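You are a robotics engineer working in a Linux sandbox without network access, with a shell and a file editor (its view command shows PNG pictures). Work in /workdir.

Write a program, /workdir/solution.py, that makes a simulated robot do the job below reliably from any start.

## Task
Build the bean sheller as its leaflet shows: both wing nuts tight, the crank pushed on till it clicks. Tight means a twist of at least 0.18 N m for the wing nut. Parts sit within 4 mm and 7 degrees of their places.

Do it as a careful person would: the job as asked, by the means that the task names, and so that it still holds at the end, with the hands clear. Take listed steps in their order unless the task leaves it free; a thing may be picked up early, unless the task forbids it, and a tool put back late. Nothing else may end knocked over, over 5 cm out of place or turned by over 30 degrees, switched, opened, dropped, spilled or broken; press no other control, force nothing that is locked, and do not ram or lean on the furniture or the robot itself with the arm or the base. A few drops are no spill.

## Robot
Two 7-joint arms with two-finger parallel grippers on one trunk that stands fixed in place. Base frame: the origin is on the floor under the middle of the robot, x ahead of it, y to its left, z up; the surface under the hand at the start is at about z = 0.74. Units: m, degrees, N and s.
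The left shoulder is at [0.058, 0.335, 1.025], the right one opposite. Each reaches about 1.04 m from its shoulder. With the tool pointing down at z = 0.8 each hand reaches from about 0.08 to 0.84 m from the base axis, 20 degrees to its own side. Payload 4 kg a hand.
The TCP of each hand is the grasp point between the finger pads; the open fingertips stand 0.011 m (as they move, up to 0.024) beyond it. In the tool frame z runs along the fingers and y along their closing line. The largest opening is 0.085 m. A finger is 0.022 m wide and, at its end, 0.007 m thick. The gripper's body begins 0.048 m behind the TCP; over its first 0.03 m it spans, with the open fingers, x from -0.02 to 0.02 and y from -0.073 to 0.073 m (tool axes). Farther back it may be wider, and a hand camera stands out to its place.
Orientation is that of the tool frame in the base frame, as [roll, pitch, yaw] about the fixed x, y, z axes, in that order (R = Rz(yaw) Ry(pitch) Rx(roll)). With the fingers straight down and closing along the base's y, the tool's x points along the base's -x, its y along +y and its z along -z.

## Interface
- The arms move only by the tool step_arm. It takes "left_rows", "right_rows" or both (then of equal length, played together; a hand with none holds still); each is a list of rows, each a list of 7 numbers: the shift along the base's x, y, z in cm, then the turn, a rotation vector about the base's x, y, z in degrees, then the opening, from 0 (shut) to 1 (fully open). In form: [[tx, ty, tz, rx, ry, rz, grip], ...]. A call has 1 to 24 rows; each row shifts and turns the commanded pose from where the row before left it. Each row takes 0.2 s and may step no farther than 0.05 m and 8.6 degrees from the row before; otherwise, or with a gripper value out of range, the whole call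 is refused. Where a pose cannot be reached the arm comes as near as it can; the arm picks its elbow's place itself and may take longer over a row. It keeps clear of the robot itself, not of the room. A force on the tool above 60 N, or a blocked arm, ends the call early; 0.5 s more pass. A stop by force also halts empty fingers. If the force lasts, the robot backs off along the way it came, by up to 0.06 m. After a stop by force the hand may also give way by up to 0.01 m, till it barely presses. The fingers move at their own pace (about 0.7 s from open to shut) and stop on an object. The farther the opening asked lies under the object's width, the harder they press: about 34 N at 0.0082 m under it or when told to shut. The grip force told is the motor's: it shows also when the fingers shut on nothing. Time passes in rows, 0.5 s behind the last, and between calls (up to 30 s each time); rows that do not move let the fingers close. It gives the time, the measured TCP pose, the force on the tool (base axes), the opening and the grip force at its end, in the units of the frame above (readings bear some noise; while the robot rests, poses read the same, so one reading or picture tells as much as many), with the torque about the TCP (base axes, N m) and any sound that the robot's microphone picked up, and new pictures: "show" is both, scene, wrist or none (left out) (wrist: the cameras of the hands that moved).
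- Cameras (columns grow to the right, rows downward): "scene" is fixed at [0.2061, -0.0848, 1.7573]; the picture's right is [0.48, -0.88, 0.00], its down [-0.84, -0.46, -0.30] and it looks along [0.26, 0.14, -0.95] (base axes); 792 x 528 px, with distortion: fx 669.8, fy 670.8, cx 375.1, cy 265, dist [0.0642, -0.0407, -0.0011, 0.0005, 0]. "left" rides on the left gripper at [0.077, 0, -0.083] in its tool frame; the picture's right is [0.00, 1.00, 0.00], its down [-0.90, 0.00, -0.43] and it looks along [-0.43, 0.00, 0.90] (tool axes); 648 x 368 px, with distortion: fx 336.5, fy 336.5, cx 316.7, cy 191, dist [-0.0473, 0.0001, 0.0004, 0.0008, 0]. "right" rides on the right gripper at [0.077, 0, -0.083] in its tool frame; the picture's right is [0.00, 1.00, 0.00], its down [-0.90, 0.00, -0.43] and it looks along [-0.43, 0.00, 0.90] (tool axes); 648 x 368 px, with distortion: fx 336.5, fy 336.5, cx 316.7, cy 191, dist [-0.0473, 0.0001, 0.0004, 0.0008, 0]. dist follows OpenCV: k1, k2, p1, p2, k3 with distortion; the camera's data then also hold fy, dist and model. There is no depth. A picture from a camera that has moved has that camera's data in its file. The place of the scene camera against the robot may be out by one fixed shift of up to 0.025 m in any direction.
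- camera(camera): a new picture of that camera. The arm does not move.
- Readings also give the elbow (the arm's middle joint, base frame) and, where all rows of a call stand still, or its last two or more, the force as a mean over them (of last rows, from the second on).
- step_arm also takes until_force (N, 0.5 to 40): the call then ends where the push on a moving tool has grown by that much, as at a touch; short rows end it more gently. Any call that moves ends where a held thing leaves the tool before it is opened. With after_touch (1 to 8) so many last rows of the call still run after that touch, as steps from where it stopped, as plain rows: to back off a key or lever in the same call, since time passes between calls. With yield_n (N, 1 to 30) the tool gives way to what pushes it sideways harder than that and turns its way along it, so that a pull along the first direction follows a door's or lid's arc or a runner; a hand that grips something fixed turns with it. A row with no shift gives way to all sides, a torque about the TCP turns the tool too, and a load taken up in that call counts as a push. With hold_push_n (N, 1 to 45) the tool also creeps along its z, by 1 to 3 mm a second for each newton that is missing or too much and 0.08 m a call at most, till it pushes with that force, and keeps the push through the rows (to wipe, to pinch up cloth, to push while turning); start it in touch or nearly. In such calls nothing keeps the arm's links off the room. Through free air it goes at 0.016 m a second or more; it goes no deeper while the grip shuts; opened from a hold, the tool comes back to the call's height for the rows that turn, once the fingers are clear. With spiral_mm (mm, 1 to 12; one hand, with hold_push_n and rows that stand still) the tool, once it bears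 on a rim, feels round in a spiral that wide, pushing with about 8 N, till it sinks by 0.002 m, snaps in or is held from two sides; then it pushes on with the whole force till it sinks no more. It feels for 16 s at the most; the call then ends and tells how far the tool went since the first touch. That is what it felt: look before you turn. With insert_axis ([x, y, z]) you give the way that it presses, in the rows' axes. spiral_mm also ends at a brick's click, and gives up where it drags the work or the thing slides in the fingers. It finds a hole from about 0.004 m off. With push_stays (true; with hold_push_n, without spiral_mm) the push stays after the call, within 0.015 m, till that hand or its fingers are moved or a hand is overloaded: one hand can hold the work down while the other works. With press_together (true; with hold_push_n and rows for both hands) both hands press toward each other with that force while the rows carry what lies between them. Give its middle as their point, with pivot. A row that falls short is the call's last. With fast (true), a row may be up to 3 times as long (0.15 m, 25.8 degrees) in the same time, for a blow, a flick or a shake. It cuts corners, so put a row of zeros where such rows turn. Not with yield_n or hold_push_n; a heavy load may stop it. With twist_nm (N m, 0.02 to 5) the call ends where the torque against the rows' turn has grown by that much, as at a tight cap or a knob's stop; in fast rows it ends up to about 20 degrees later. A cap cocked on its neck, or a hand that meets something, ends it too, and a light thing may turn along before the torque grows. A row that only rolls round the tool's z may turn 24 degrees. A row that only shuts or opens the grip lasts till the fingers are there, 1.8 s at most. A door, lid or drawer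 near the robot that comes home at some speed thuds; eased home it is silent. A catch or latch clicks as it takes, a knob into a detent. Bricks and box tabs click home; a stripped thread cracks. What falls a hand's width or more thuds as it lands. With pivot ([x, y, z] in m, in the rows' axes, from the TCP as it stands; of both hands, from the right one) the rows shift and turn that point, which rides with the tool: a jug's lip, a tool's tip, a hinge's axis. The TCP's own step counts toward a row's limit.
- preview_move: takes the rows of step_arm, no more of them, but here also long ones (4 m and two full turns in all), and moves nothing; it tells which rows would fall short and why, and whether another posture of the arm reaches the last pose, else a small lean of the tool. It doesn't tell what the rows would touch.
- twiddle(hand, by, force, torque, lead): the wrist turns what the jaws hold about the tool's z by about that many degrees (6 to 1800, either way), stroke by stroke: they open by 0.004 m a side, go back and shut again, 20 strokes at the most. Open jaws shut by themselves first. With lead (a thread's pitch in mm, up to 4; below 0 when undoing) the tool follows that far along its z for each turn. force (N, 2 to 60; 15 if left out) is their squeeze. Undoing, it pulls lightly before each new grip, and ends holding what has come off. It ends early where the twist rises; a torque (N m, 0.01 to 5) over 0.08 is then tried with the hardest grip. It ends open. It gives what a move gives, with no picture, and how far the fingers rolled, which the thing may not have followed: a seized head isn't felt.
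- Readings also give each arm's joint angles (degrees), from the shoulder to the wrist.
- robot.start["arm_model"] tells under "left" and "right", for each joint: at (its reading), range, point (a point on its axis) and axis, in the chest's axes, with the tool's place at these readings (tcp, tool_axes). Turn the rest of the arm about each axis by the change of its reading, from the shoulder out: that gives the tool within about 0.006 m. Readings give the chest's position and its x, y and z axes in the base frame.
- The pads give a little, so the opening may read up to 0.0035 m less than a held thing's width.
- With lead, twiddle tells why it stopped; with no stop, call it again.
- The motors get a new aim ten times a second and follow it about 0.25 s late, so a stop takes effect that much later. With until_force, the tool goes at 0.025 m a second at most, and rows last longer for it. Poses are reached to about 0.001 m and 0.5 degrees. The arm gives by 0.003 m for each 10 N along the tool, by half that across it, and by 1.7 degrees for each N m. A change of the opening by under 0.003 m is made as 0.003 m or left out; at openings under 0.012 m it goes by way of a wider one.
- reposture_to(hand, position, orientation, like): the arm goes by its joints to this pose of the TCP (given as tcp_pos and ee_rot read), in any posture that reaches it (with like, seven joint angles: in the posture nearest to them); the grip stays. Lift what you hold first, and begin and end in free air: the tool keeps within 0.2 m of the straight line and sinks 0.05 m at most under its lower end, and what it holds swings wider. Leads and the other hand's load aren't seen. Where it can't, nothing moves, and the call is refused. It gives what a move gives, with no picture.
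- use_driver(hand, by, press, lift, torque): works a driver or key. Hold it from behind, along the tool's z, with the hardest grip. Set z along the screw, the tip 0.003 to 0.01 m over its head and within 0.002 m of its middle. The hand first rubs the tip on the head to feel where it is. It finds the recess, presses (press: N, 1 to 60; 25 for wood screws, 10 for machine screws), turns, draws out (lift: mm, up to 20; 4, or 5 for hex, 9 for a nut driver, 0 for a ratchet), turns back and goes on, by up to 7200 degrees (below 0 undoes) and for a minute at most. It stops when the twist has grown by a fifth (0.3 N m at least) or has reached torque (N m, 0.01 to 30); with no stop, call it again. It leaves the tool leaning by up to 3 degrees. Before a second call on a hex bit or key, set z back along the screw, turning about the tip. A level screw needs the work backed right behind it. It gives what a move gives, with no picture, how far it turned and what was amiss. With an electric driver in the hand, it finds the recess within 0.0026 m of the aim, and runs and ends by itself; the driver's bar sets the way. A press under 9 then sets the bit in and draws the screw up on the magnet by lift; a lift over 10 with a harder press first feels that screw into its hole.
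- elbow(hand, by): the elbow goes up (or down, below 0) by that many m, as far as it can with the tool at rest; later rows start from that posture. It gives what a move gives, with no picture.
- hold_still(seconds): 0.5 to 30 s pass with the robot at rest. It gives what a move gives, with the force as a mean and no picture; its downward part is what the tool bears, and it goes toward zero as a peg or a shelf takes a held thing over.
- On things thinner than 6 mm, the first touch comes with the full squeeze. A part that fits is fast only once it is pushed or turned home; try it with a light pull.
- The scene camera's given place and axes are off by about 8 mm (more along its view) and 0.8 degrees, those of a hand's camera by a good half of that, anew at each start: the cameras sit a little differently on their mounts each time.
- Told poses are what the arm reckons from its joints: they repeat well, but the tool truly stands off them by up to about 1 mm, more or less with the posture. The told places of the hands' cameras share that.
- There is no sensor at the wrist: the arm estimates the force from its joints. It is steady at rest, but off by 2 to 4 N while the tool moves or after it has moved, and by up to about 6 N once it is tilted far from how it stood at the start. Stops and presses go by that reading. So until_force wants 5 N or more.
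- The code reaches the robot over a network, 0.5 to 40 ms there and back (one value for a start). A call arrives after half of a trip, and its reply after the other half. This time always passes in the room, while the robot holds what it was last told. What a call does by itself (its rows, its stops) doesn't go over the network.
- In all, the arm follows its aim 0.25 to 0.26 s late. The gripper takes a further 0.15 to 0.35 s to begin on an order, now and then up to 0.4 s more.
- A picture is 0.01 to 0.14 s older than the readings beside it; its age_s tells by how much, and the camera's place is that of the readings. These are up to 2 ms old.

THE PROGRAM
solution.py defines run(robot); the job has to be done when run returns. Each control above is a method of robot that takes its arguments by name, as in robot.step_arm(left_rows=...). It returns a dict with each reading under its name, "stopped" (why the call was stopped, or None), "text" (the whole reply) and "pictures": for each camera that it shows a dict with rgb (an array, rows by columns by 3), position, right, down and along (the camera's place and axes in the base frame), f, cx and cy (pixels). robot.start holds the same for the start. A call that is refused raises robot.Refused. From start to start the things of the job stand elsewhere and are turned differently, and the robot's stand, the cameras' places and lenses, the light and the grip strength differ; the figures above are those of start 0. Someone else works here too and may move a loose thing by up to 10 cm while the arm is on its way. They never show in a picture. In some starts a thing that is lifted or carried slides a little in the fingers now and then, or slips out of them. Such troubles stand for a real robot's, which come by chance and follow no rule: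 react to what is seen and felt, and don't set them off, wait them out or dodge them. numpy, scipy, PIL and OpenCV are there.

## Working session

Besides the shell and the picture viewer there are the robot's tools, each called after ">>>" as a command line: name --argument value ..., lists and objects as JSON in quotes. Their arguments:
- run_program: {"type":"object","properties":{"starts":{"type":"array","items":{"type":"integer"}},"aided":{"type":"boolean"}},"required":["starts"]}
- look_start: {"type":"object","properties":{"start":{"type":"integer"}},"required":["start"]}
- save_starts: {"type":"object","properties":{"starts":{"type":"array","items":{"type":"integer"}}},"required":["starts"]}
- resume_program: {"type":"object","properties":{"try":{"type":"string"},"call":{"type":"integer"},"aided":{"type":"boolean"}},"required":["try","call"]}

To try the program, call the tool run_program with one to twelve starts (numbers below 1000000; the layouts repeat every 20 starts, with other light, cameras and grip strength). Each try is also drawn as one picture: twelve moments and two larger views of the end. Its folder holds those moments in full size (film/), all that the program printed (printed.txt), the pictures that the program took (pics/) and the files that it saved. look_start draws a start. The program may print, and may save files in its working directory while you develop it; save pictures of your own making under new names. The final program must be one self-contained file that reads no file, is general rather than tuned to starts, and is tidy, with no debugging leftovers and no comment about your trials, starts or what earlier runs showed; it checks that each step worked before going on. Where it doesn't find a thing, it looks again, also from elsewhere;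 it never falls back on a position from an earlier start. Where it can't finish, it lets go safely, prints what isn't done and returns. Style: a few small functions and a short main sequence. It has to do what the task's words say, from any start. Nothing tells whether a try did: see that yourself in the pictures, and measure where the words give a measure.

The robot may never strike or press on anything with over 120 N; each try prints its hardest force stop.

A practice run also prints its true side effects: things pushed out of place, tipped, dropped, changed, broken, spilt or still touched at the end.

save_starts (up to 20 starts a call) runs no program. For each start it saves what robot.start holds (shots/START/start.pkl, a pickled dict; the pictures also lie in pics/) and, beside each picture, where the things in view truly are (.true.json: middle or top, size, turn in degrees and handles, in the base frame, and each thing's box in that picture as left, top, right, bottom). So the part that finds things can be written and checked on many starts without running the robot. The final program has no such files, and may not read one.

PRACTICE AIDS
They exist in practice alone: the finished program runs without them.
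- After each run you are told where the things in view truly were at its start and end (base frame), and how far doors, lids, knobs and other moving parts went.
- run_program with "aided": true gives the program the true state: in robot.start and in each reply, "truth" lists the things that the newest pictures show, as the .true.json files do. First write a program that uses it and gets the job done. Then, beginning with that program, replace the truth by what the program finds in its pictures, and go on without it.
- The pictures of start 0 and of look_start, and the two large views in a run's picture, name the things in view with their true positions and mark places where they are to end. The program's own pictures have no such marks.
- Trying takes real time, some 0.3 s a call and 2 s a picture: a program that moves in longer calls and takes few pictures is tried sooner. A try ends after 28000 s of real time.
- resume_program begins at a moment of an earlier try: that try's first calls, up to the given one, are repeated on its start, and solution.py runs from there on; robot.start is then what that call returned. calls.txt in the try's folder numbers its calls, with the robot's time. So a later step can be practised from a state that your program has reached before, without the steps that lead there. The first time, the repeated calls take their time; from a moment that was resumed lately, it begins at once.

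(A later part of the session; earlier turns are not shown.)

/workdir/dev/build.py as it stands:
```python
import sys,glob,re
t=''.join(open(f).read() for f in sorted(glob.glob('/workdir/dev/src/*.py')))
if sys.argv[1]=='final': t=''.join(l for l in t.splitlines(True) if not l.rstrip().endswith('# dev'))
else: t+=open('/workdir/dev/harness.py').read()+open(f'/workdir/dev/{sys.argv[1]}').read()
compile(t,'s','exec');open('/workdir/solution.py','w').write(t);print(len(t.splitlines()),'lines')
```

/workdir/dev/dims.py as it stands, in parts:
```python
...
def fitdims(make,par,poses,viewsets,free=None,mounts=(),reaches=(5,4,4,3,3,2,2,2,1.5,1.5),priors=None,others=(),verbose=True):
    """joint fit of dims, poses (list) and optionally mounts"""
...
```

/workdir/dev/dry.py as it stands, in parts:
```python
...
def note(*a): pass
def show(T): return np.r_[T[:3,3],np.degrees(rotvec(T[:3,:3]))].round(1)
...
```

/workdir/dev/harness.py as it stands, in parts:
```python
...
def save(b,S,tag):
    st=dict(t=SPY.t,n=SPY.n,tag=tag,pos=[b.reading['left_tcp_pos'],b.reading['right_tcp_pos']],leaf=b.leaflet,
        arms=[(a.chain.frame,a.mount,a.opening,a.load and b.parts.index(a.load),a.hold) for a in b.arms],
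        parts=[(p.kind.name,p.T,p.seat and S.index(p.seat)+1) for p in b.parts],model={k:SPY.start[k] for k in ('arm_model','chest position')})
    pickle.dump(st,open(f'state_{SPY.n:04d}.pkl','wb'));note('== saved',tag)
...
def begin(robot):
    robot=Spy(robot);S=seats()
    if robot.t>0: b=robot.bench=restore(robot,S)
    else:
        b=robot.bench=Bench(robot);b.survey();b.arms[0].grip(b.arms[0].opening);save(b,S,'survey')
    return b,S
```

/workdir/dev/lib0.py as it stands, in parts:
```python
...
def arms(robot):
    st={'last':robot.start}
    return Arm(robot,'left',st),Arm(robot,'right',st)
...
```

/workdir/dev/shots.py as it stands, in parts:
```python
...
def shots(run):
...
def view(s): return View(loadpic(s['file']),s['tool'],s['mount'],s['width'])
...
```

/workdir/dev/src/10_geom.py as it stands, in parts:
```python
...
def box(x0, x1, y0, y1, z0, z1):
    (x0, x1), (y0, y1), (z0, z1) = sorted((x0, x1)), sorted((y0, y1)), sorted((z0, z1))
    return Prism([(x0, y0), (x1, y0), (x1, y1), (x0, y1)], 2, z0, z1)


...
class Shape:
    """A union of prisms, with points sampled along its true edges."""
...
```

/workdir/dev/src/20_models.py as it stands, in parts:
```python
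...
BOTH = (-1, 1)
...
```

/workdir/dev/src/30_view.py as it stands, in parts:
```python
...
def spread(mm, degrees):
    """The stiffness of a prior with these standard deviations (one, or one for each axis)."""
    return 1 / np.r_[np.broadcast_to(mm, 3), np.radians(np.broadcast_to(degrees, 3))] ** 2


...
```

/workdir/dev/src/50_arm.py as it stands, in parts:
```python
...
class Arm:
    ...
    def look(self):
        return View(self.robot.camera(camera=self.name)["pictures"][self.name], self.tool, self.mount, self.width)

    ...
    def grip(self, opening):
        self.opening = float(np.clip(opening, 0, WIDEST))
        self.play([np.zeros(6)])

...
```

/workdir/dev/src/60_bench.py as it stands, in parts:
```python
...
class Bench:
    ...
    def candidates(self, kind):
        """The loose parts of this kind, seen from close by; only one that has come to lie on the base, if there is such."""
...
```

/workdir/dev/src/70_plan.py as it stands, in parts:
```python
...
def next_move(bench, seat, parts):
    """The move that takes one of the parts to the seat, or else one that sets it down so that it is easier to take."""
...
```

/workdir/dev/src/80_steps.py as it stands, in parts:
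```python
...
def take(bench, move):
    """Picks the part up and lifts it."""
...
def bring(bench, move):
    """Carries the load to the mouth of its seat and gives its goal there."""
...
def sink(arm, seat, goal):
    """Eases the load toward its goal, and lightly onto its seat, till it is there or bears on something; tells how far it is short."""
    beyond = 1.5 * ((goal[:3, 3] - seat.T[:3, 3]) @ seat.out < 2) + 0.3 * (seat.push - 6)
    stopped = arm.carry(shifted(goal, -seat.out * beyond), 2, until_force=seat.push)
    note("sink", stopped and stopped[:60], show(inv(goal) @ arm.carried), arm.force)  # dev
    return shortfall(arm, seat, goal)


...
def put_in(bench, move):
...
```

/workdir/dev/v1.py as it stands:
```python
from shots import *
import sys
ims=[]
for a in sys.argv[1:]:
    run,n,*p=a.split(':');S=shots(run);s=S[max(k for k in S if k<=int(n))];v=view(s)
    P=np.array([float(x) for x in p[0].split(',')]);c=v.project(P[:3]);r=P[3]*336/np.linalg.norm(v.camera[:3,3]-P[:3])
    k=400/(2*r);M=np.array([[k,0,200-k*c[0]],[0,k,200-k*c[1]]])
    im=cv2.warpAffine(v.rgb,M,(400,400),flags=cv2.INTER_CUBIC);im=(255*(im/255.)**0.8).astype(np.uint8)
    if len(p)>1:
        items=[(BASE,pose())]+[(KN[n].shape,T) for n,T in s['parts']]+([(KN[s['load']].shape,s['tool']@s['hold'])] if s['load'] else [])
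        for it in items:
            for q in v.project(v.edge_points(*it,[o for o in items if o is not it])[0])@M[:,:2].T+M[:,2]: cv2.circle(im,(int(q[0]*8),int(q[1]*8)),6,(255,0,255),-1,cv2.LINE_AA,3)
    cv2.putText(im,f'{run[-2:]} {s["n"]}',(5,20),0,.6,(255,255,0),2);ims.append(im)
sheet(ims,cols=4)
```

View /workdir/runs/012_start36/film.png

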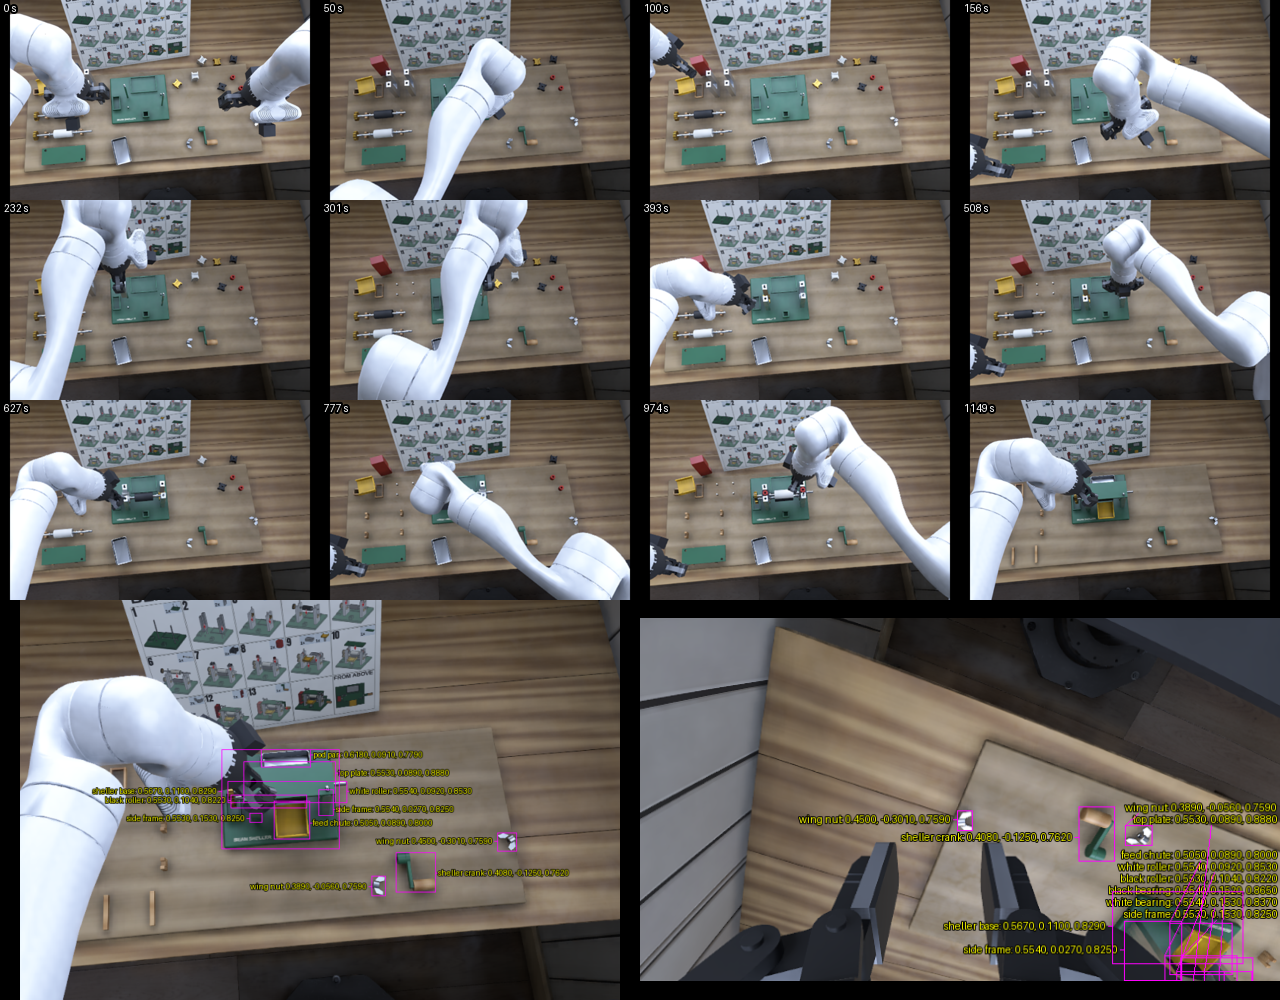

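View /workdir/pics/leaf2.png

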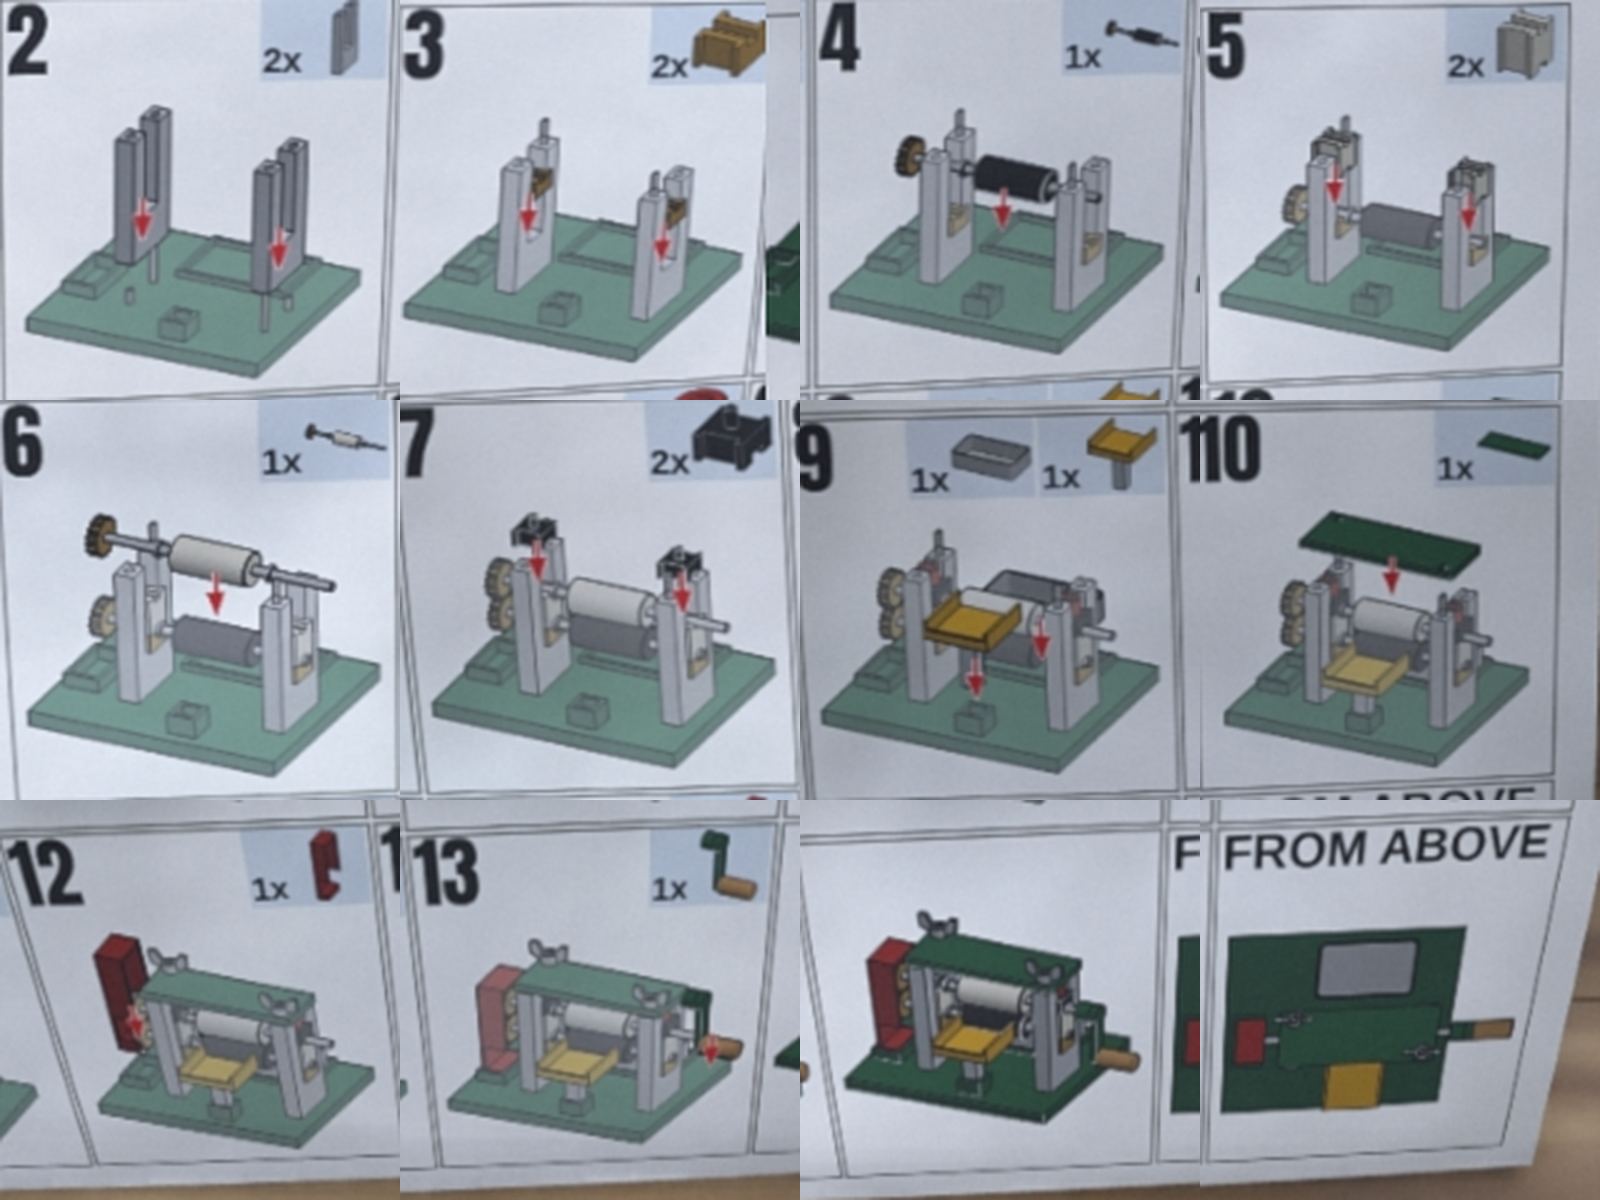

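```bash
cd /workdir/dev; cat > e8.py <<'E'
def run(robot):
    b,S=begin(robot)
    try:
        for i in (17,):
            seat=S[i]
            if seat.part: continue
            move = next_move(b, seat,b.candidates(seat.kind))
            note("move", seat.kind.name, move.arm.name, round(move.cost, 1), show(move.start.tool), show(move.end.tool), bool(move.seat))
            take(b,move);put_in(b,move)
            b.arms[0].grip(b.arms[0].opening);save(b,S,f'{i} {seat.kind.name}')
        seat=S[18]
        move = next_move(b, seat,b.candidates(seat.kind))
        note("move", seat.kind.name, move.arm.name, round(move.cost, 1), show(move.start.tool), show(move.end.tool), bool(move.seat))
        take(b,move);arm=move.arm
        goal=bring(b,move);arm.look();arm.grip(arm.opening);save(b,S,'crank before shaft')
        sink(arm,seat,goal);arm.look()
    except Snag as e: print('snag',e);note('SNAG',e)
    print('cpu',time.process_time())
E
python3 build.py e8.py
```

```text
1679 lines
```

>>> resume_program --try "012_start36" --call 578 --aided true

```text
start 36: the program ran to its end; ended at 1279 s after 39 calls; force stops 0; side effects: bs guard is still touched; picture: runs/019_start36/film.png
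truly, at the start (base frame, m): side frame middle [0.623, 0.28, 0.811], turned -90.0 degrees; brass bearing middle [0.613, -0.038, 0.76], turned -45.0 degrees; white bearing middle [0.7, -0.144, 0.755], turned -42.0 degrees; black bearing middle [0.702, -0.271, 0.752], turned -107.0 degrees; red buffer middle [0.621, -0.251, 0.76], turned -58.0 degrees; side frame middle [0.623, 0.34, 0.811], turned -90.0 degrees; brass bearing middle [0.695, -0.205, 0.748], turned 0.0 degrees; white bearing middle [0.634, -0.106, 0.767], turned -91.0 degrees; black bearing middle [0.587, -0.205, 0.764], turned -26.0 degrees; red buffer middle [0.576, -0.275, 0.76], turned -90.0 degrees; black roller middle [0.527, 0.397, 0.772], turned 0.0 degrees; white roller middle [0.457, 0.386, 0.772], turned 0.0 degrees; feed chute middle [0.626, 0.437, 0.786], turned 11.0 degrees; gear guard middle [0.706, 0.387, 0.795], turned 13.0 degrees; top plate middle [0.383, 0.385, 0.765], turned -90.0 degrees; pod pan middle [0.379, 0.185, 0.765], turned 10.0 degrees
truly, at the end (base frame, m): side frame middle [0.554, 0.027, 0.825], turned 90.0 degrees; side frame middle [0.552, 0.152, 0.825], turned 91.0 degrees; white bearing middle [0.552, 0.152, 0.837], turned -89.0 degrees; black bearing middle [0.552, 0.152, 0.865], turned 91.0 degrees; black roller middle [0.552, 0.099, 0.822], turned 1.0 degrees; white roller middle [0.553, 0.089, 0.853], turned 1.0 degrees; feed chute middle [0.504, 0.089, 0.8], turned -90.0 degrees; gear guard middle [0.552, 0.186, 0.834], turned -88.0 degrees; top plate middle [0.553, 0.089, 0.888], turned 90.0 degrees; pod pan middle [0.618, 0.091, 0.779], turned 90.0 degrees; wing nut middle [0.389, -0.056, 0.759], turned -16.0 degrees; wing nut middle [0.45, -0.301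, 0.759], turned -155.0 degrees; sheller crank middle [0.408, -0.125, 0.762], turned -180.0 degrees; sheller base middle [0.567, 0.11, 0.829], turned -90.0 degrees; plywood work board middle [0.508, 0.105, 0.757], turned -90.0 degrees; sheller leaflet middle [0.813, 0.115, 0.873], turned -85.0 degrees
snag the gear guard does not go in
cpu 4.641942089
```

```bash
cd /workdir/dev; cat ../runs/019_start36/log.txt; tail -22 ../runs/019_start36/texts.txt | cut -c1-330; python3 -c "
from shots import *
print(list(shots('019_start36')))"
```

```text
[578 1149s] restored /workdir/runs/012_start36/state_0578.pkl
[582 1165s] studied gear guard 1269.42 [0.46 0.74] 1275.13 [0.46 0.76] [0.07 0.06 0.44] TRUE [ 0.4  0.7 -0.3] tilt 0 vs 0
[582 1165s] move gear guard left 0.6 [151.04 296.    79.99 178.73  20.74   0.21] [   0.    101.9   106.23  127.28 -127.28    0.  ] True
[585 1177s] before grasp [ 0.1   0.18 -1.19 -0.25 -0.32 -0.58] 0.38 TRUE [0.6 0.6 0.9] tilt 0 vs 0
[592 1186s] gripped 43.9 34.7 [-0.1  1.   1.8] [-0.35  0.38 -1.39  0.07  0.24 -0.32]
[594 1188s] in hand [-0.47  0.    0.8   0.01 -0.18  0.06] 0.45 43.9 TRUE [ 1.  -0.4 -2.3] tilt 0 vs 0
[597 1194s] in hand [ 0.02  0.08 -0.07  0.   -0.11 -0.16] 0.45 43.9 TRUE [ 0.5 -0.2 -2.5] tilt 1 vs 0
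[597 1194s] base seen [ 0.16  0.17  0.15  0.21  0.01 -0.02] 0.51
[606 1206s] sink stopped in row 6 (left hand): the force on the tool changed  [ 0.11 -0.49  9.95 -0.11 -0.14 -0.1 ] [ 0.2  0.6 -0.6]
[608 1224s] spiral [ 0.85 -5.86  8.26 -0.31 -0.43  1.1 ] [1.6 1.4 4.4]
[609 1225s] sink stopped in row 3 (left hand): the force on the tool changed  [-0.79  0.51  8.34 -0.21 -0.43  0.6 ] [ 0.8  1.3 -0.2]
[611 1242s] spiral [-1.31  1.55  7.43 -0.51 -0.64  0.81] [ 1.7 -1.7  7.8]
[612 1243s] sink stopped in row 3 (left hand): the force on the tool changed  [-0.05  0.27  7.34 -0.11 -0.13  0.8 ] [ 0.4  0.9 -0.2]
[614 1260s] spiral [-0.25  1.14  6.54 -0.4  -0.73  2.01] [2.8 1.2 7.4]
[615 1261s] sink stopped in row 3 (left hand): the force on the tool changed  [-0.22 -0.21  6.43 -0.41 -0.13  1.6 ] [-0.2  1.1  0.6]
[617 1279s] spiral [-0.09  1.07  5.33 -0.8  -0.84  2.21] [ 2.8 -0.5  7.9]
[617 1279s] SNAG the gear guard does not go in
596 reposture_to left {} |  [0.5522, 0.2317, 0.9138] [1.5, 0.4, -2.5] [0.04, 0.06, -0.04] 0.0439 34.0
597 camera left {} | taken None None None None None
598 step_arm left {'until_force': 8} | left joints allow a turn about the tool's z of: [140.0, -300.0] [0.5526, 0.2318, 0.8938] [0.2, 1.3, -0.2] [-0.33, -0.1, 0.17] 0.0439 34.5
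599 step_arm left {'until_force': 8} | left joints allow a turn about the tool's z of: [150.0, -300.0] [0.5528, 0.1907, 0.8934] [0.3, 1.8, -0.3] [-0.2, -0.02, -0.21] 0.0439 34.5
600 step_arm left {'until_force': 8} | left joints allow a turn about the tool's z of: [150.0, -300.0] [0.5527, 0.1919, 0.8952] [0.0, 1.2, -1.4] [-0.13, -0.12, -0.27] 0.0439 34.4
601 step_arm left {} | left joints allow a turn about the tool's z of: [150.0, -300.0] [0.5529, 0.1919, 0.8895] [0.4, 0.2, -0.9] [0.03, -0.03, -0.11] 0.0439 34.6
602 step_arm left {} | left joints allow a turn about the tool's z of: [150.0, -300.0] [0.5528, 0.1919, 0.8894] [0.4, 0.2, -1.0] [0.04, -0.04, -0.12] 0.0439 34.1
603 step_arm left {} | left joints allow a turn about the tool's z of: [150.0, -300.0] [0.5518, 0.1909, 0.8891] [0.6, 0.4, -1.5] [-0.09, 0.02, -0.11] 0.0439 33.9
604 step_arm left {} | left joints allow a turn about the tool's z of: [150.0, -300.0] [0.5533, 0.1918, 0.8898] [1.7, 0.4, -1.8] [-0.09, 0.14, -0.15] 0.0439 34.6
605 step_arm left {} | left joints allow a turn about the tool's z of: [150.0, -300.0] [0.5517, 0.1917, 0.8887] [0.2, 1.0, -1.9] [0.0, -0.16, -0.14] 0.0439 34.8
606 step_arm left {'until_force': 6} | left joints allow a turn about the tool's z of: [150.0, -300.0] / stopped in row 6 (left hand): the force on the tool changed by as much as was asked; the commanded pose now lies on the row's line, as far along as the tool got [0.5525, 0.1913, 0.8849] [0.2, 0.6, -0.6] [-0.09, -0.08, 0.05] 0
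607 camera left {} | taken None None None None None
608 step_arm left {'hold_push_n': 8, 'spiral_mm': 4} | left joints allow a turn about the tool's z of: [150.0, -290.0] / the left tool went since the first touch: [-0.0003, -0.0049, -0.0014] [0.5527, 0.1863, 0.8832] [1.6, 1.4, 4.4] [-0.19, -0.23, -0.12] 0.0439 34.7
609 step_arm left {'until_force': 6} | left joints allow a turn about the tool's z of: [150.0, -290.0] / stopped in row 3 (left hand): the force on the tool changed by as much as was asked; the commanded pose now lies on the row's line, as far along as the tool got [0.5519, 0.1866, 0.8833] [0.8, 1.3, -0.2] [-0.23, -0.2, -0.17] 0
610 camera left {} | taken None None None None None
611 step_arm left {'hold_push_n': 8, 'spiral_mm': 4} | left joints allow a turn about the tool's z of: [150.0, -290.0] / the left tool went since the first touch: [-0.0009, 0.0016, -0.0008] [0.551, 0.1882, 0.8824] [1.7, -1.7, 7.8] [-0.03, -0.09, -0.14] 0.0439 34.4
612 step_arm left {'until_force': 6} | left joints allow a turn about the tool's z of: [150.0, -290.0] / stopped in row 3 (left hand): the force on the tool changed by as much as was asked; the commanded pose now lies on the row's line, as far along as the tool got [0.5519, 0.1877, 0.8823] [0.4, 0.9, -0.2] [0.0, 0.04, -0.13] 0.0
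613 camera left {} | taken None None None None None
614 step_arm left {'hold_push_n': 8, 'spiral_mm': 4} | left joints allow a turn about the tool's z of: [150.0, -290.0] / the left tool went since the first touch: [-0.0014, 0.0013, -0.0007] [0.5506, 0.1891, 0.8815] [2.8, 1.2, 7.4] [-0.19, -0.26, -0.23] 0.0439 35.0
615 step_arm left {'until_force': 6} | left joints allow a turn about the tool's z of: [150.0, -290.0] / stopped in row 3 (left hand): the force on the tool changed by as much as was asked; the commanded pose now lies on the row's line, as far along as the tool got [0.5515, 0.1889, 0.8814] [-0.2, 1.1, 0.6] [-0.12, -0.19, -0.3] 0
616 camera left {} | taken None None None None None
617 step_arm left {'hold_push_n': 8, 'spiral_mm': 4} | left joints allow a turn about the tool's z of: [150.0, -290.0] / the left tool went since the first touch: [-0.0016, 0.0018, -0.0008] [0.5503, 0.1909, 0.8803] [2.8, -0.5, 7.9] [-0.22, -0.23, -0.13] 0.0439 34.7
[580, 582, 585, 594, 597, 607, 610, 613, 616]
```

```bash
cd /workdir/dev; python3 v1.py 019_start36:597:0,110,50,80 019_start36:597:0,110,50,80:m 019_start36:607:0,104,40,70 019_start36:607:0,104,40,70:m 019_start36:610:0,104,40,70 019_start36:616:0,104,40,70 019_start36:616:0,104,10,35 019_start36:607:0,104,10,35
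```

```text
(no output)
```

View /workdir/pics/a.png

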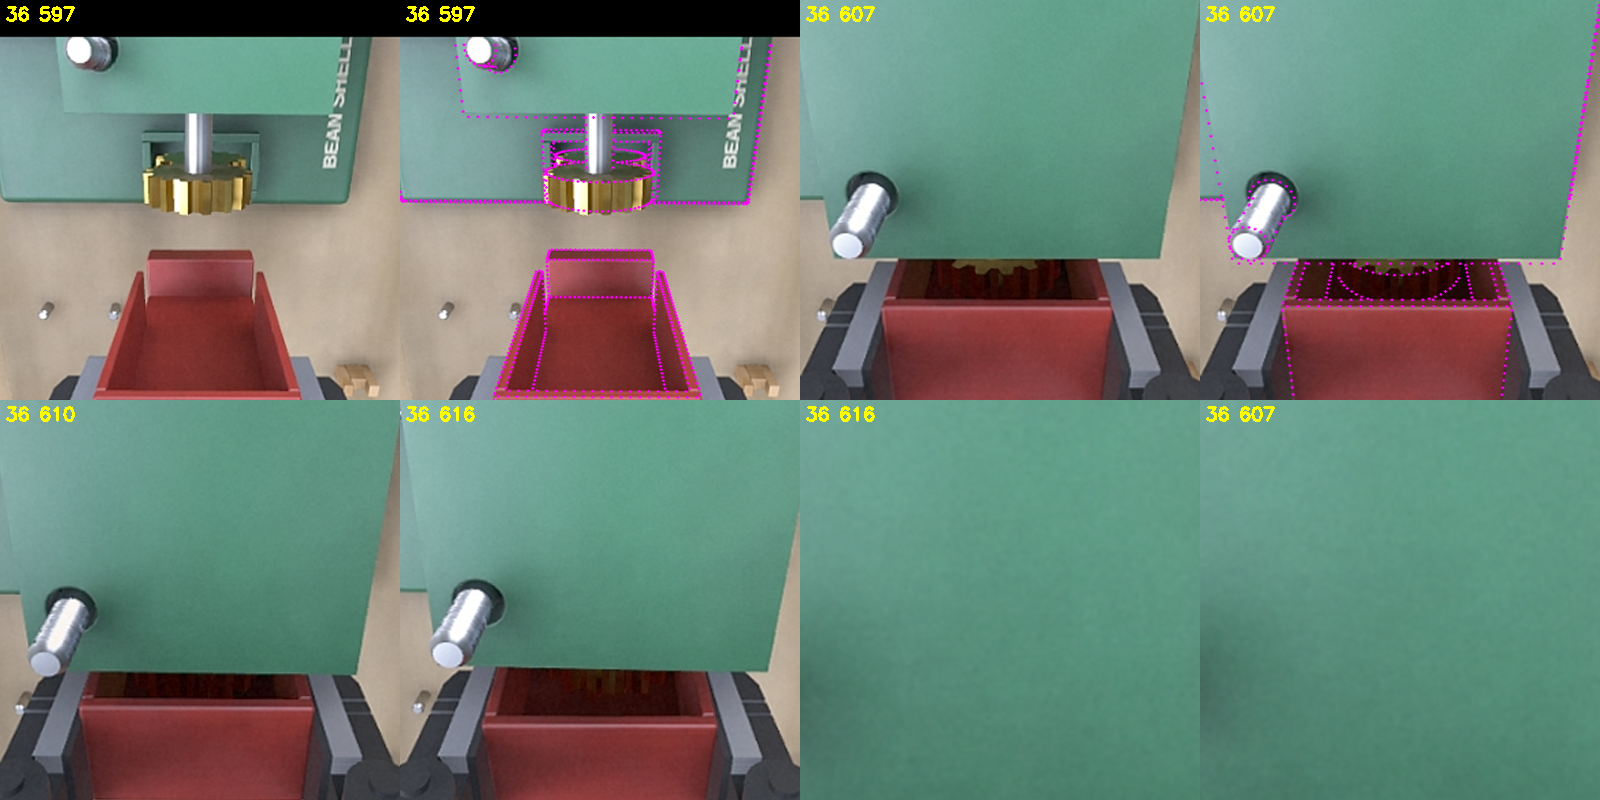

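```bash
cd /workdir/dev; cat dims.py; python3 v1.py 019_start36:597:0,104,8,35 019_start36:597:0,104,8,35:m 019_start36:597:0,140,45,35 019_start36:597:0,140,45,35:m 019_start36:580:151,297,40,70:m 019_start36:582:151,297,40,70:m 019_start36:580:151,297,-10,35:m 019_start36:582:151,297,-10,35:m 019_start36:580:151,297,40,70 019_start36:582:151,297,40,70 019_start36:580:151,297,-10,35 019_start36:582:151,297,-10,35
```

```text
from tools import *
src('10','30',g=globals())
TILT=np.degrees(np.arctan2(0.4313,0.9022))
def fitdims(make,par,poses,viewsets,free=None,mounts=(),reaches=(5,4,4,3,3,2,2,2,1.5,1.5),priors=None,others=(),verbose=True):
    """joint fit of dims, poses (list) and optionally mounts"""
    par=dict(par);names=list(free if free is not None else par);poses=list(poses);p0=dict(par);anch=list(poses)
    n=len(names);N=n+6*len(poses)+6*len(mounts)
    for reach in reaches:
        S=make(**par);D=[make(**{**par,k:par[k]+0.01}) for k in names]
        H=np.zeros((N,N));g=np.zeros(N);sh=[]
        for i,k in enumerate(names): H[i,i]+=1/9;g[i]+=(p0[k]-par[k])/9
        # point sensitivities
        def allrows(s,ref):
            out=[]
            for e,e0 in zip([e for p in s.pieces for e in p.edges()]+list(s.marks),[e for p in ref.pieces for e in p.edges()]+list(ref.marks)):
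                c=max(1,round(np.linalg.norm(e0[1]-e0[0])/ref.spacing));t=(np.arange(c)[:,None]+.5)/c
                out.append(e[0]+(e[1]-e[0])*t)
            return np.concatenate(out)
        A=allrows(S,S);dA=np.array([(allrows(d,S)-A)/0.01 for d in D]).reshape(n,len(A),3)
        from scipy.spatial import cKDTree
        tree=cKDTree(A)
        for j,(T,views) in enumerate(zip(poses,viewsets)):
            pr=spread(30,60) if priors is None else priors[j]
            s=slice(n+6*j,n+6*j+6);H[s,s]+=np.diag(pr);g[s]+=pr*offset(T,anch[j])
            for v in views:
                pts,gr,off,w=edge_terms(v,*v.edge_points(S,T,others),reach)
                if not len(pts): continue
                idx=tree.query(apply(inv(T),pts))[1]
                J=np.zeros((len(pts),N))
                J[:,:n]=np.einsum('knj,nj->nk',dA[:,idx]@T[:3,:3].T,gr)
                J[:,s]=twist_rows(pts,gr,T[:3,3])
                for m,M in enumerate(mounts):
                    if v.mount is M: J[:,n+6*len(poses)+6*m:][:,:6]=-twist_rows(pts,gr,v.camera[:3,3])@np.kron(np.eye(2),v.told[:3,:3])
                H+=J.T*w@J;g+=J.T@(w*off);sh+=list(w)
        for m,M in enumerate(mounts):
            s=slice(n+6*len(poses)+6*m,n+6*len(poses)+6*m+6);pr=spread(5,.6);H[s,s]+=np.diag(pr);g[s]+=pr*offset(M,pose())
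        x=np.linalg.solve(H,g)
        for i,k in enumerate(names): par[k]+=x[i]
        poses=[twisted(T,x[n+6*j:n+6*j+6]) for j,T in enumerate(poses)]
        for m,M in enumerate(mounts): M[:]=twisted(M,x[n+6*len(poses)+6*m:][:6])
    if verbose:
        print('share %.2f'%np.mean(sh),{k:round(float(par[k]),2) for k in names})
        for T in poses: print('  pose',T[:3,3],Rotation.from_matrix(T[:3,:3]).as_euler('xyz',degrees=True))
        for M in mounts: print('  mount',M[:3,3],np.degrees(rotvec(M[:3,:3])))
    return par,poses
CAM=pose((77,0,-83),turn(Y,-TILT)@np.array([Y,-X,Z]).T)
def fingers(w=85):
    tip=11+np.sqrt(57.15**2-(37.6-(85-w)/2)**2)-43
    return Shape([box(-13,13,s*(w/2-1),s*(w/2+22),tip-80,tip+2) for s in(-1,1)])
def mkview(run,name,mount,w=85):
    v=View(loadpic(f'/workdir/runs/{run}/pics/{name}.png'),mount)
    v.tool=v.told@inv(CAM);v.blockers=[(fingers(w),v.tool)]
    return v
```

View /workdir/pics/a.png

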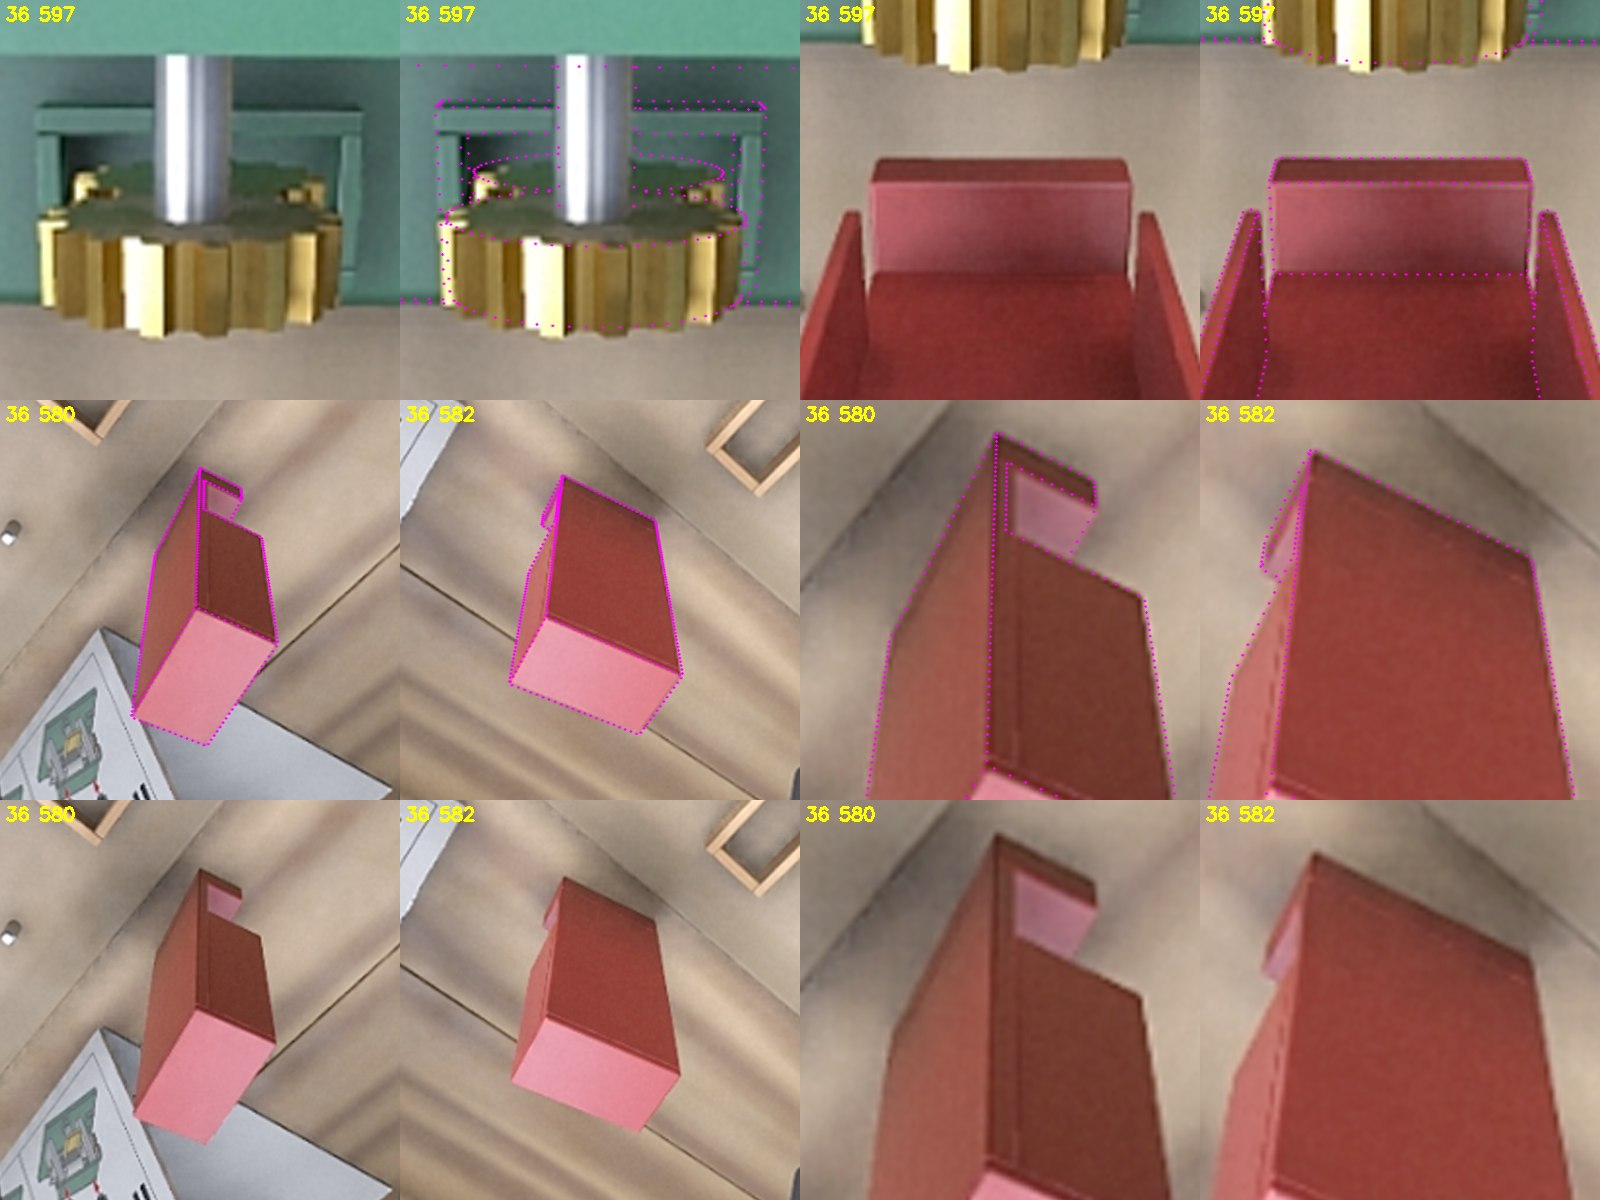

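```bash
cd /workdir/dev; grep -h -B1 -A1 spiral ../runs/01[12]_*/log.txt | cut -c1-170 | head -70; cat > g3.py <<'E'
from shots import *
import dims
from dims import fitdims
for k in ('Shape','box','edge_terms','twist_rows','spread','offset','twisted','apply','inv'): setattr(dims,k,globals()[k])
S=shots('019_start36')
def make(w=22,f0=-9.5,f1=9.5,fh=12,b0=7.5,b1=9.5,t0=109,t1=111,s0=-16.5,wi=20,sl=41,fw=22):
    return Shape([box(-fw,fw,f0,f1,0,fh),box(-w,w,b0,b1,fh,t1),box(-w,w,s0,b0,t0,t1),*(box(s*wi,s*w,s0,b0,sl,t0) for s in BOTH)],spacing=1.5)
T0=[T for n,T in S[585]['parts'] if n=='gear guard'][0]
par=dict(w=22,f0=-9.5,f1=9.5,fh=12,b0=7.5,b1=9.5,t0=109,t1=111,s0=-16.5,wi=20,sl=41,fw=22)
V=[[view(S[n]) for n in (580,582)],[view(S[585])],[view(S[594])],[view(S[597])]]
P=[T0,T0,S[594]['tool']@S[594]['hold'],S[597]['tool']@S[597]['hold']]
fitdims(make,par,P,V,free=[k for k in par if k not in('b1',)],priors=[spread((5,5,.3),(.3,.3,5))]*2+[spread(3,2)]*2)
fitdims(make,par,P,V,free=[k for k in par if k not in('b1','w')],priors=[spread((5,5,.3),(.3,.3,5))]*2+[spread(3,2)]*2)
E
python3 g3.py; grep -A12 -i '"gear guard"\|bs guard' ../shots/0/pics/*scene*.true.json | head -30
```

```text
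[415 927s] sink stopped in row 5 (right hand): the force on the tool changed [-0.6   0.35  2.65  0.25  0.37  0.39] [-0.91 -1.8   0.7 ]
[417 936s] spiral [ 1.62  5.3  -2.55  0.15  0.47  0.19]
[418 938s] sink None [-0.49 -0.17 -0.28 -0.1   0.1   0.1 ] [-1.1 -1.3 -1. ]
--
[510 1108s] sink stopped in row 5 (left hand): the force on the tool changed  [ 0.11 -0.15 16.4   0.2  -0.15  0.13] [0.9 0.9 3.2]
[512 1116s] spiral [ 0.53  0.5  -0.69  2.8  -1.65 -0.11]
[513 1117s] sink None [-0.03 -0.04 -0.69 -0.    0.1  -0.1 ] [0.  1.5 4.8]
--
[546 1170s] sink stopped in row 10 (left hand): the force on the tool changed [ 0.27 -0.16  9.92  0.44 -0.01 -0.09] [-1.79  2.4   1.2 ]
[548 1177s] spiral [ 0.33 -0.52  2.05 -3.56 -0.2  -0.08]
[549 1179s] sink stopped in row 3 (left hand): the force on the tool changed  [ 0.01 -0.16  2.05 -0.1  -0.    0.  ] [-0.7  0.1  3. ]
[551 1188s] spiral [-0.43  1.49  2.14  0.4   0.14 -0.7 ]
[552 1190s] sink None [ 0.16 -0.21  1.94  0.   -0.21  0.1 ] [-2.1  1.2  6.1]
--
[214 547s] sink stopped in row 6 (right hand): the force on the tool changed [-0.22  0.2   3.86 -0.14  0.    0.09] [ 1.6 -2.3 -1.1]
[216 556s] spiral [-0.92  3.72 -1.14  1.17 -0.37  1.28]
[217 557s] sink None [-0.01 -0.03 -1.66  0.    0.   -0.  ] [ 1.7 -1.2 -0.4]
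--
[319 716s] sink stopped in row 7 (left hand): the force on the tool changed  [-0.37 -0.18  2.39  0.39 -0.32  0.09] [-1.7 -0.   2.5]
[321 733s] spiral [ 0.01  1.1   1.4   0.28 -0.42 -1.02]
[322 734s] sink None [ 0.32  0.3   1.31 -0.1   0.    0.1 ] [-8.69 -5.62 12.6 ]
--
[96 276s] sink stopped in row 12 (left hand): the force on the tool changed [  0.72  -0.3  123.8   -0.    -0.05  -0.01] [ 0.7  0.2 -1.1]
[98 287s] spiral [-0.75  0.75 43.61  0.3   0.75 -0.5 ]
[99 291s] sink stopped in row 17 (left hand): the force on the tool changed [-0.25  0.26 12.9  -0.   -0.    0.  ] [-0.41  1.1  -0.2 ]
[101 310s] spiral [-0.47  0.37 -2.8   0.2  -0.2   0.4 ]
[102 312s] sink stopped in row 2 (left hand): the force on the tool changed  [ 0.13 -0.02 -2.69 -0.    0.1   0.  ] [0.2 0.2 2. ]
--
[300 670s] sink stopped in row 8 (left hand): the force on the tool changed  [ 0.3  -0.76  2.57 -0.84 -0.37  0.05] [ 0.8 -0.5  1.2]
[302 688s] spiral [-0.95  1.64  0.27 -0.83 -1.18  1.15]
[303 689s] sink None [ 0.22  0.2   0.17  0.   -0.    0.1 ] [ 2.22 -4.99  8.  ]
--
[96 292s] sink stopped in row 20 (left hand): the force on the tool changed [ 0.89 -0.15 58.78 -0.15 -0.08  0.06] [ 2.  -0.9 -1. ]
[98 314s] spiral [ 0.17  1.21 -1.63 -0.44 -0.46 -0.64]
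[99 315s] sink stopped in row 2 (left hand): the force on the tool changed  [-0.19 -0.2  -1.73 -0.    0.1  -0.27] [ 1.6 -1.   0.4]
--
[164 442s] sink stopped in row 6 (right hand): the force on the tool changed [ 0.9  -0.04 48.86 -0.4  -0.02  0.01] [-0.1 -0.9  0.7]
[166 464s] spiral [  0.17   1.44 -26.64  -0.41  -0.42  -0.19]
[167 465s] sink stopped in row 2 (right hand): the force on the tool changed [ -0.25   0.09 -26.64  -0.1    0.2   -0.1 ] [-0.  -1.1  0.8]
--
[60 190s] sink stopped in row 13 (left hand): the force on the tool changed [  0.63  -0.22 124.22  -0.08  -0.03   0.03] [-0.8 -0.3 -0.9]
[62 198s] spiral [ 0.63  0.7  43.93  0.32  0.07  0.13]
[63 205s] sink None [-0.7   0.19 -1.68  0.    0.    0.  ] [ 0.  -0.3  0.4]
--
[410 921s] sink None [-0.62  0.63  3.29  0.34  0.33 -0.15] [2.01 1.59 4.4 ]
[412 939s] spiral [-5.14  3.53 -0.29  0.43  1.1   0.66]
[413 940s] sink stopped in row 2 (right hand): the force on the tool changed [-0.01  0.05  0.04  0.2   0.1   0.23] [1.41 2.39 1.4 ]
--
[508 1109s] sink stopped in row 5 (left hand): the force on the tool changed  [ 0.19  0.59 17.1  -0.01 -0.03 -0.07] [-0.6  0.8 -0.6]
[510 1116s] spiral [ 2.6  -0.24 -0.56  0.88 -2.03 -0.35]
[511 1118s] sink None [ 0.08  0.11 -0.57  0.1  -0.   -0.1 ] [-0.1 -0.5  2.7]
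--
[62 186s] sink stopped in row 12 (left hand): the force on the tool changed [ -0.04   0.46 123.83   0.2    0.1    0.35] [ 0.  -0.7  0.3]
[64 199s] spiral [ 0.04  0.41 44.03  0.2   0.1   0.35]
[65 206s] sink None [-0.59  0.19 -2.27  0.    0.    0.  ] [1.2 0.  0.6]
--
[95 254s] sink stopped in row 13 (left hand): the force on the tool changed [  0.99   0.53 123.29   0.09  -0.33   0.01] [ 0.   0.  -2.1]
[97 265s] spiral [-0.03  1.09 43.49 -0.   -0.43  0.11]
[98 271s] sink None [-0.02  0.1  -2.41 -0.   -0.    0.  ] [ 1.3 -0.7 -1.1]
--
[417 829s] sink stopped in row 5 (right hand): the force on the tool changed [ 0.26  0.51  3.92  0.2  -0.14 -0.27] [-0.4 -0.8 -0.3]
[419 847s] spiral [-0.73  0.02 -2.97  0.4  -0.14 -0.37] [-0.81 -4.9   5.5 ]
[420 848s] sink None [-0.19 -0.41 -2.68 -0.1   0.17 -0.06] [ 0.39 -4.2   2.2 ]
--
[493 1018s] sink None [-0.23  0.34  2.84  0.04  0.22 -0.09] [-1.1 -1.2  2.9]
[495 1035s] spiral [-2.23 -0.58 -2.64  0.43 -0.27 -0.41] [-0.52 -6.21  9.7 ]
[496 1036s] sink stopped in row 3 (right hand): the force on the tool changed [ 0.26  0.5  -2.46  0.14 -0.07 -0.06] [ 0.1 -1.   0.1]
--
[647 1319s] sink stopped in row 11 (left hand): the force on the tool changed [ 0.73 -0.43  6.77 -0.33 -0.27  0.19] [-0.49  2.9   4.8 ]
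[649 1322s] spiral [-0.12  0.18  0.38  0.37 -0.07 -0.51] [0.6 0.5 5.4]
share 0.68 {'w': 21.7, 'f0': -10.19, 'f1': 9.36, 'fh': 12.1, 'b0': 6.09, 't0': 108.68, 't1': 110.77, 's0': -16.14, 'wi': 19.58, 'sl': 40.3, 'fw': 21.7}
  pose [149.27 295.39 -26.18] [  0.05   0.04 103.04]
  pose [149.16 295.59 -26.16] [  0.17   0.05 102.74]
  pose [149.05 295.79  -2.04] [  0.35  -0.1  102.79]
  pose [ -0.13 144.1   40.67] [ 0.88 -0.1   0.29]
share 0.61 {'f0': -10.79, 'f1': 9.13, 'fh': 11.78, 'b0': 5.65, 't0': 108.15, 't1': 110.3, 's0': -16.24, 'wi': 19.77, 'sl': 40.09, 'fw': 21.75}
  pose [148.96 295.41 -25.95] [  0.2   -0.01 103.34]
  pose [148.4  295.45 -26.62] [  0.26   0.02 102.74]
  pose [148.25 295.64  -2.45] [  0.36  -0.12 102.8 ]
  pose [ -0.15 144.93  40.21] [ 0.87 -0.07  0.35]
{"time_s": 0.0, "things": [{"name": "side frame", "centre": [0.573, 0.23, 0.811], "size": [0.016, 0.06, 0.118], "yaw": -90.0, "tilt": 0, "foot_top_z": [0.752, 0.87], "box": [289, 117, 324, 187]}, {"name": "brass bearing", "centre": [0.556, -0.162, 0.76], "size": [0.024, 0.028, 0.016], "yaw": -20.0, "tilt": 0, "foot_top_z": [0.752, 0.768], "box": [513, 276, 539, 301]}, {"name": "white bearing", "centre": [0.56, -0.098, 0.767], "size": [0.024, 0.028, 0.031], "yaw": 118.0, "tilt": 0, "foot_top_z": [0.752, 0.783], "box": [480, 254, 500, 278]}, {"name": "black bearing", "centre": [0.589, -0.282, 0.764], "size": [0.024, 0.028, 0.024], "yaw": 165.0, "tilt": 0, "foot_top_z": [0.752, 0.776], "box": [605, 304, 612, 311]}, {"name": "red buffer", "centre": [0.639, -0.23, 0.748], "size": [0.017, 0.016, 0.016], "yaw": 11.0, "tilt": 0, "foot_top_z": [0.74, 0.756], "box": [580, 259, 594, 272]}, {"name": "side frame", "centre": [0.573, 0.29, 0.811], "size": [0.016, 0.06, 0.118], "yaw": -90.0, "tilt": 0, "foot_top_z": [0.752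, 0.87], "box": [254, 100, 293, 153]}, {"name": "brass bearing", "centre": [0.642, -0.298, 0.755], "size": [0.024, 0.028, 0.016], "yaw": -112.0, "tilt": 35, "foot_top_z": [0.74, 0.769], "box": [618, 272, 642, 291]}, {"name": "white bearing", "centre": [0.526, -0.205, 0.767], "size": [0.024, 0.028, 0.031], "yaw": -90.0, "tilt": 0, "foot_top_z": [0.752, 0.783], "box": [531, 303, 558, 331]}, {"name": "black bearing", "centre": [0.57, -0.234, 0.764], "size": [0.024, 0.028, 0.024], "yaw": 97.0, "tilt": 0, "foot_top_z": [0.752, 0.776], "box": [562, 291, 581, 315]}, {"name": "red buffer", "centre": [0.671, -0.242, 0.748], "size": [0.017, 0.016, 0.016], "yaw": 93.0, "tilt": 0, "foot_top_z": [0.74, 0.756], "box": [595, 246, 609, 259]}, {"name": "black roller", "centre": [0.477, 0.347, 0.772], "size": [0.03, 0.03, 0.18], "yaw": 0.0, "tilt": 90, "foot_top_z": [0.755, 0.789], "box": [205, 169, 266, 207]}, {"name": "white roller", "centre": [0.407, 0.336, 0.772], "size": [0.03, 0.03, 0.202], "yaw": 0.0, "tilt": 90, "foot_top_z": [0.755, 0.789], "box": [138, 182, 254, 251]}, {"name": "feed chute", "centre": [0.666, 0.436, 0.774], "size": [0.056, 0.059, 0.069], "yaw": -21.0, "tilt": 0, "foot_top_z": [0.74, 0.809], "box": [226, 32, 254, 71]}, {"name": "gear guard", "centre": [0.672, 0.34, 0.795], "size": [0.026, 0.044, 0.111], "yaw": 163.0, "tilt": 0, "foot_top_z": [0.74, 0.851], "box": [261, 46, 300, 108]}, {"name": "top plate", "centre": [0.333, 0.335, 0.765], "size": [0.148, 0.056, 0.008], "yaw": -90.0, "tilt": 0, "foot_top_z": [0.761, 0.769], "box": [122, 224, 224, 299]}, {"name": "pod pan", "centre": [0.318, 0.035, 0.765], "size": [0.09, 0.054, 0.026], "yaw": -22.0, "tilt": 0, "foot_top_z": [0.752, 0.778], "box": [303, 329, 371, 395]}]}
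```

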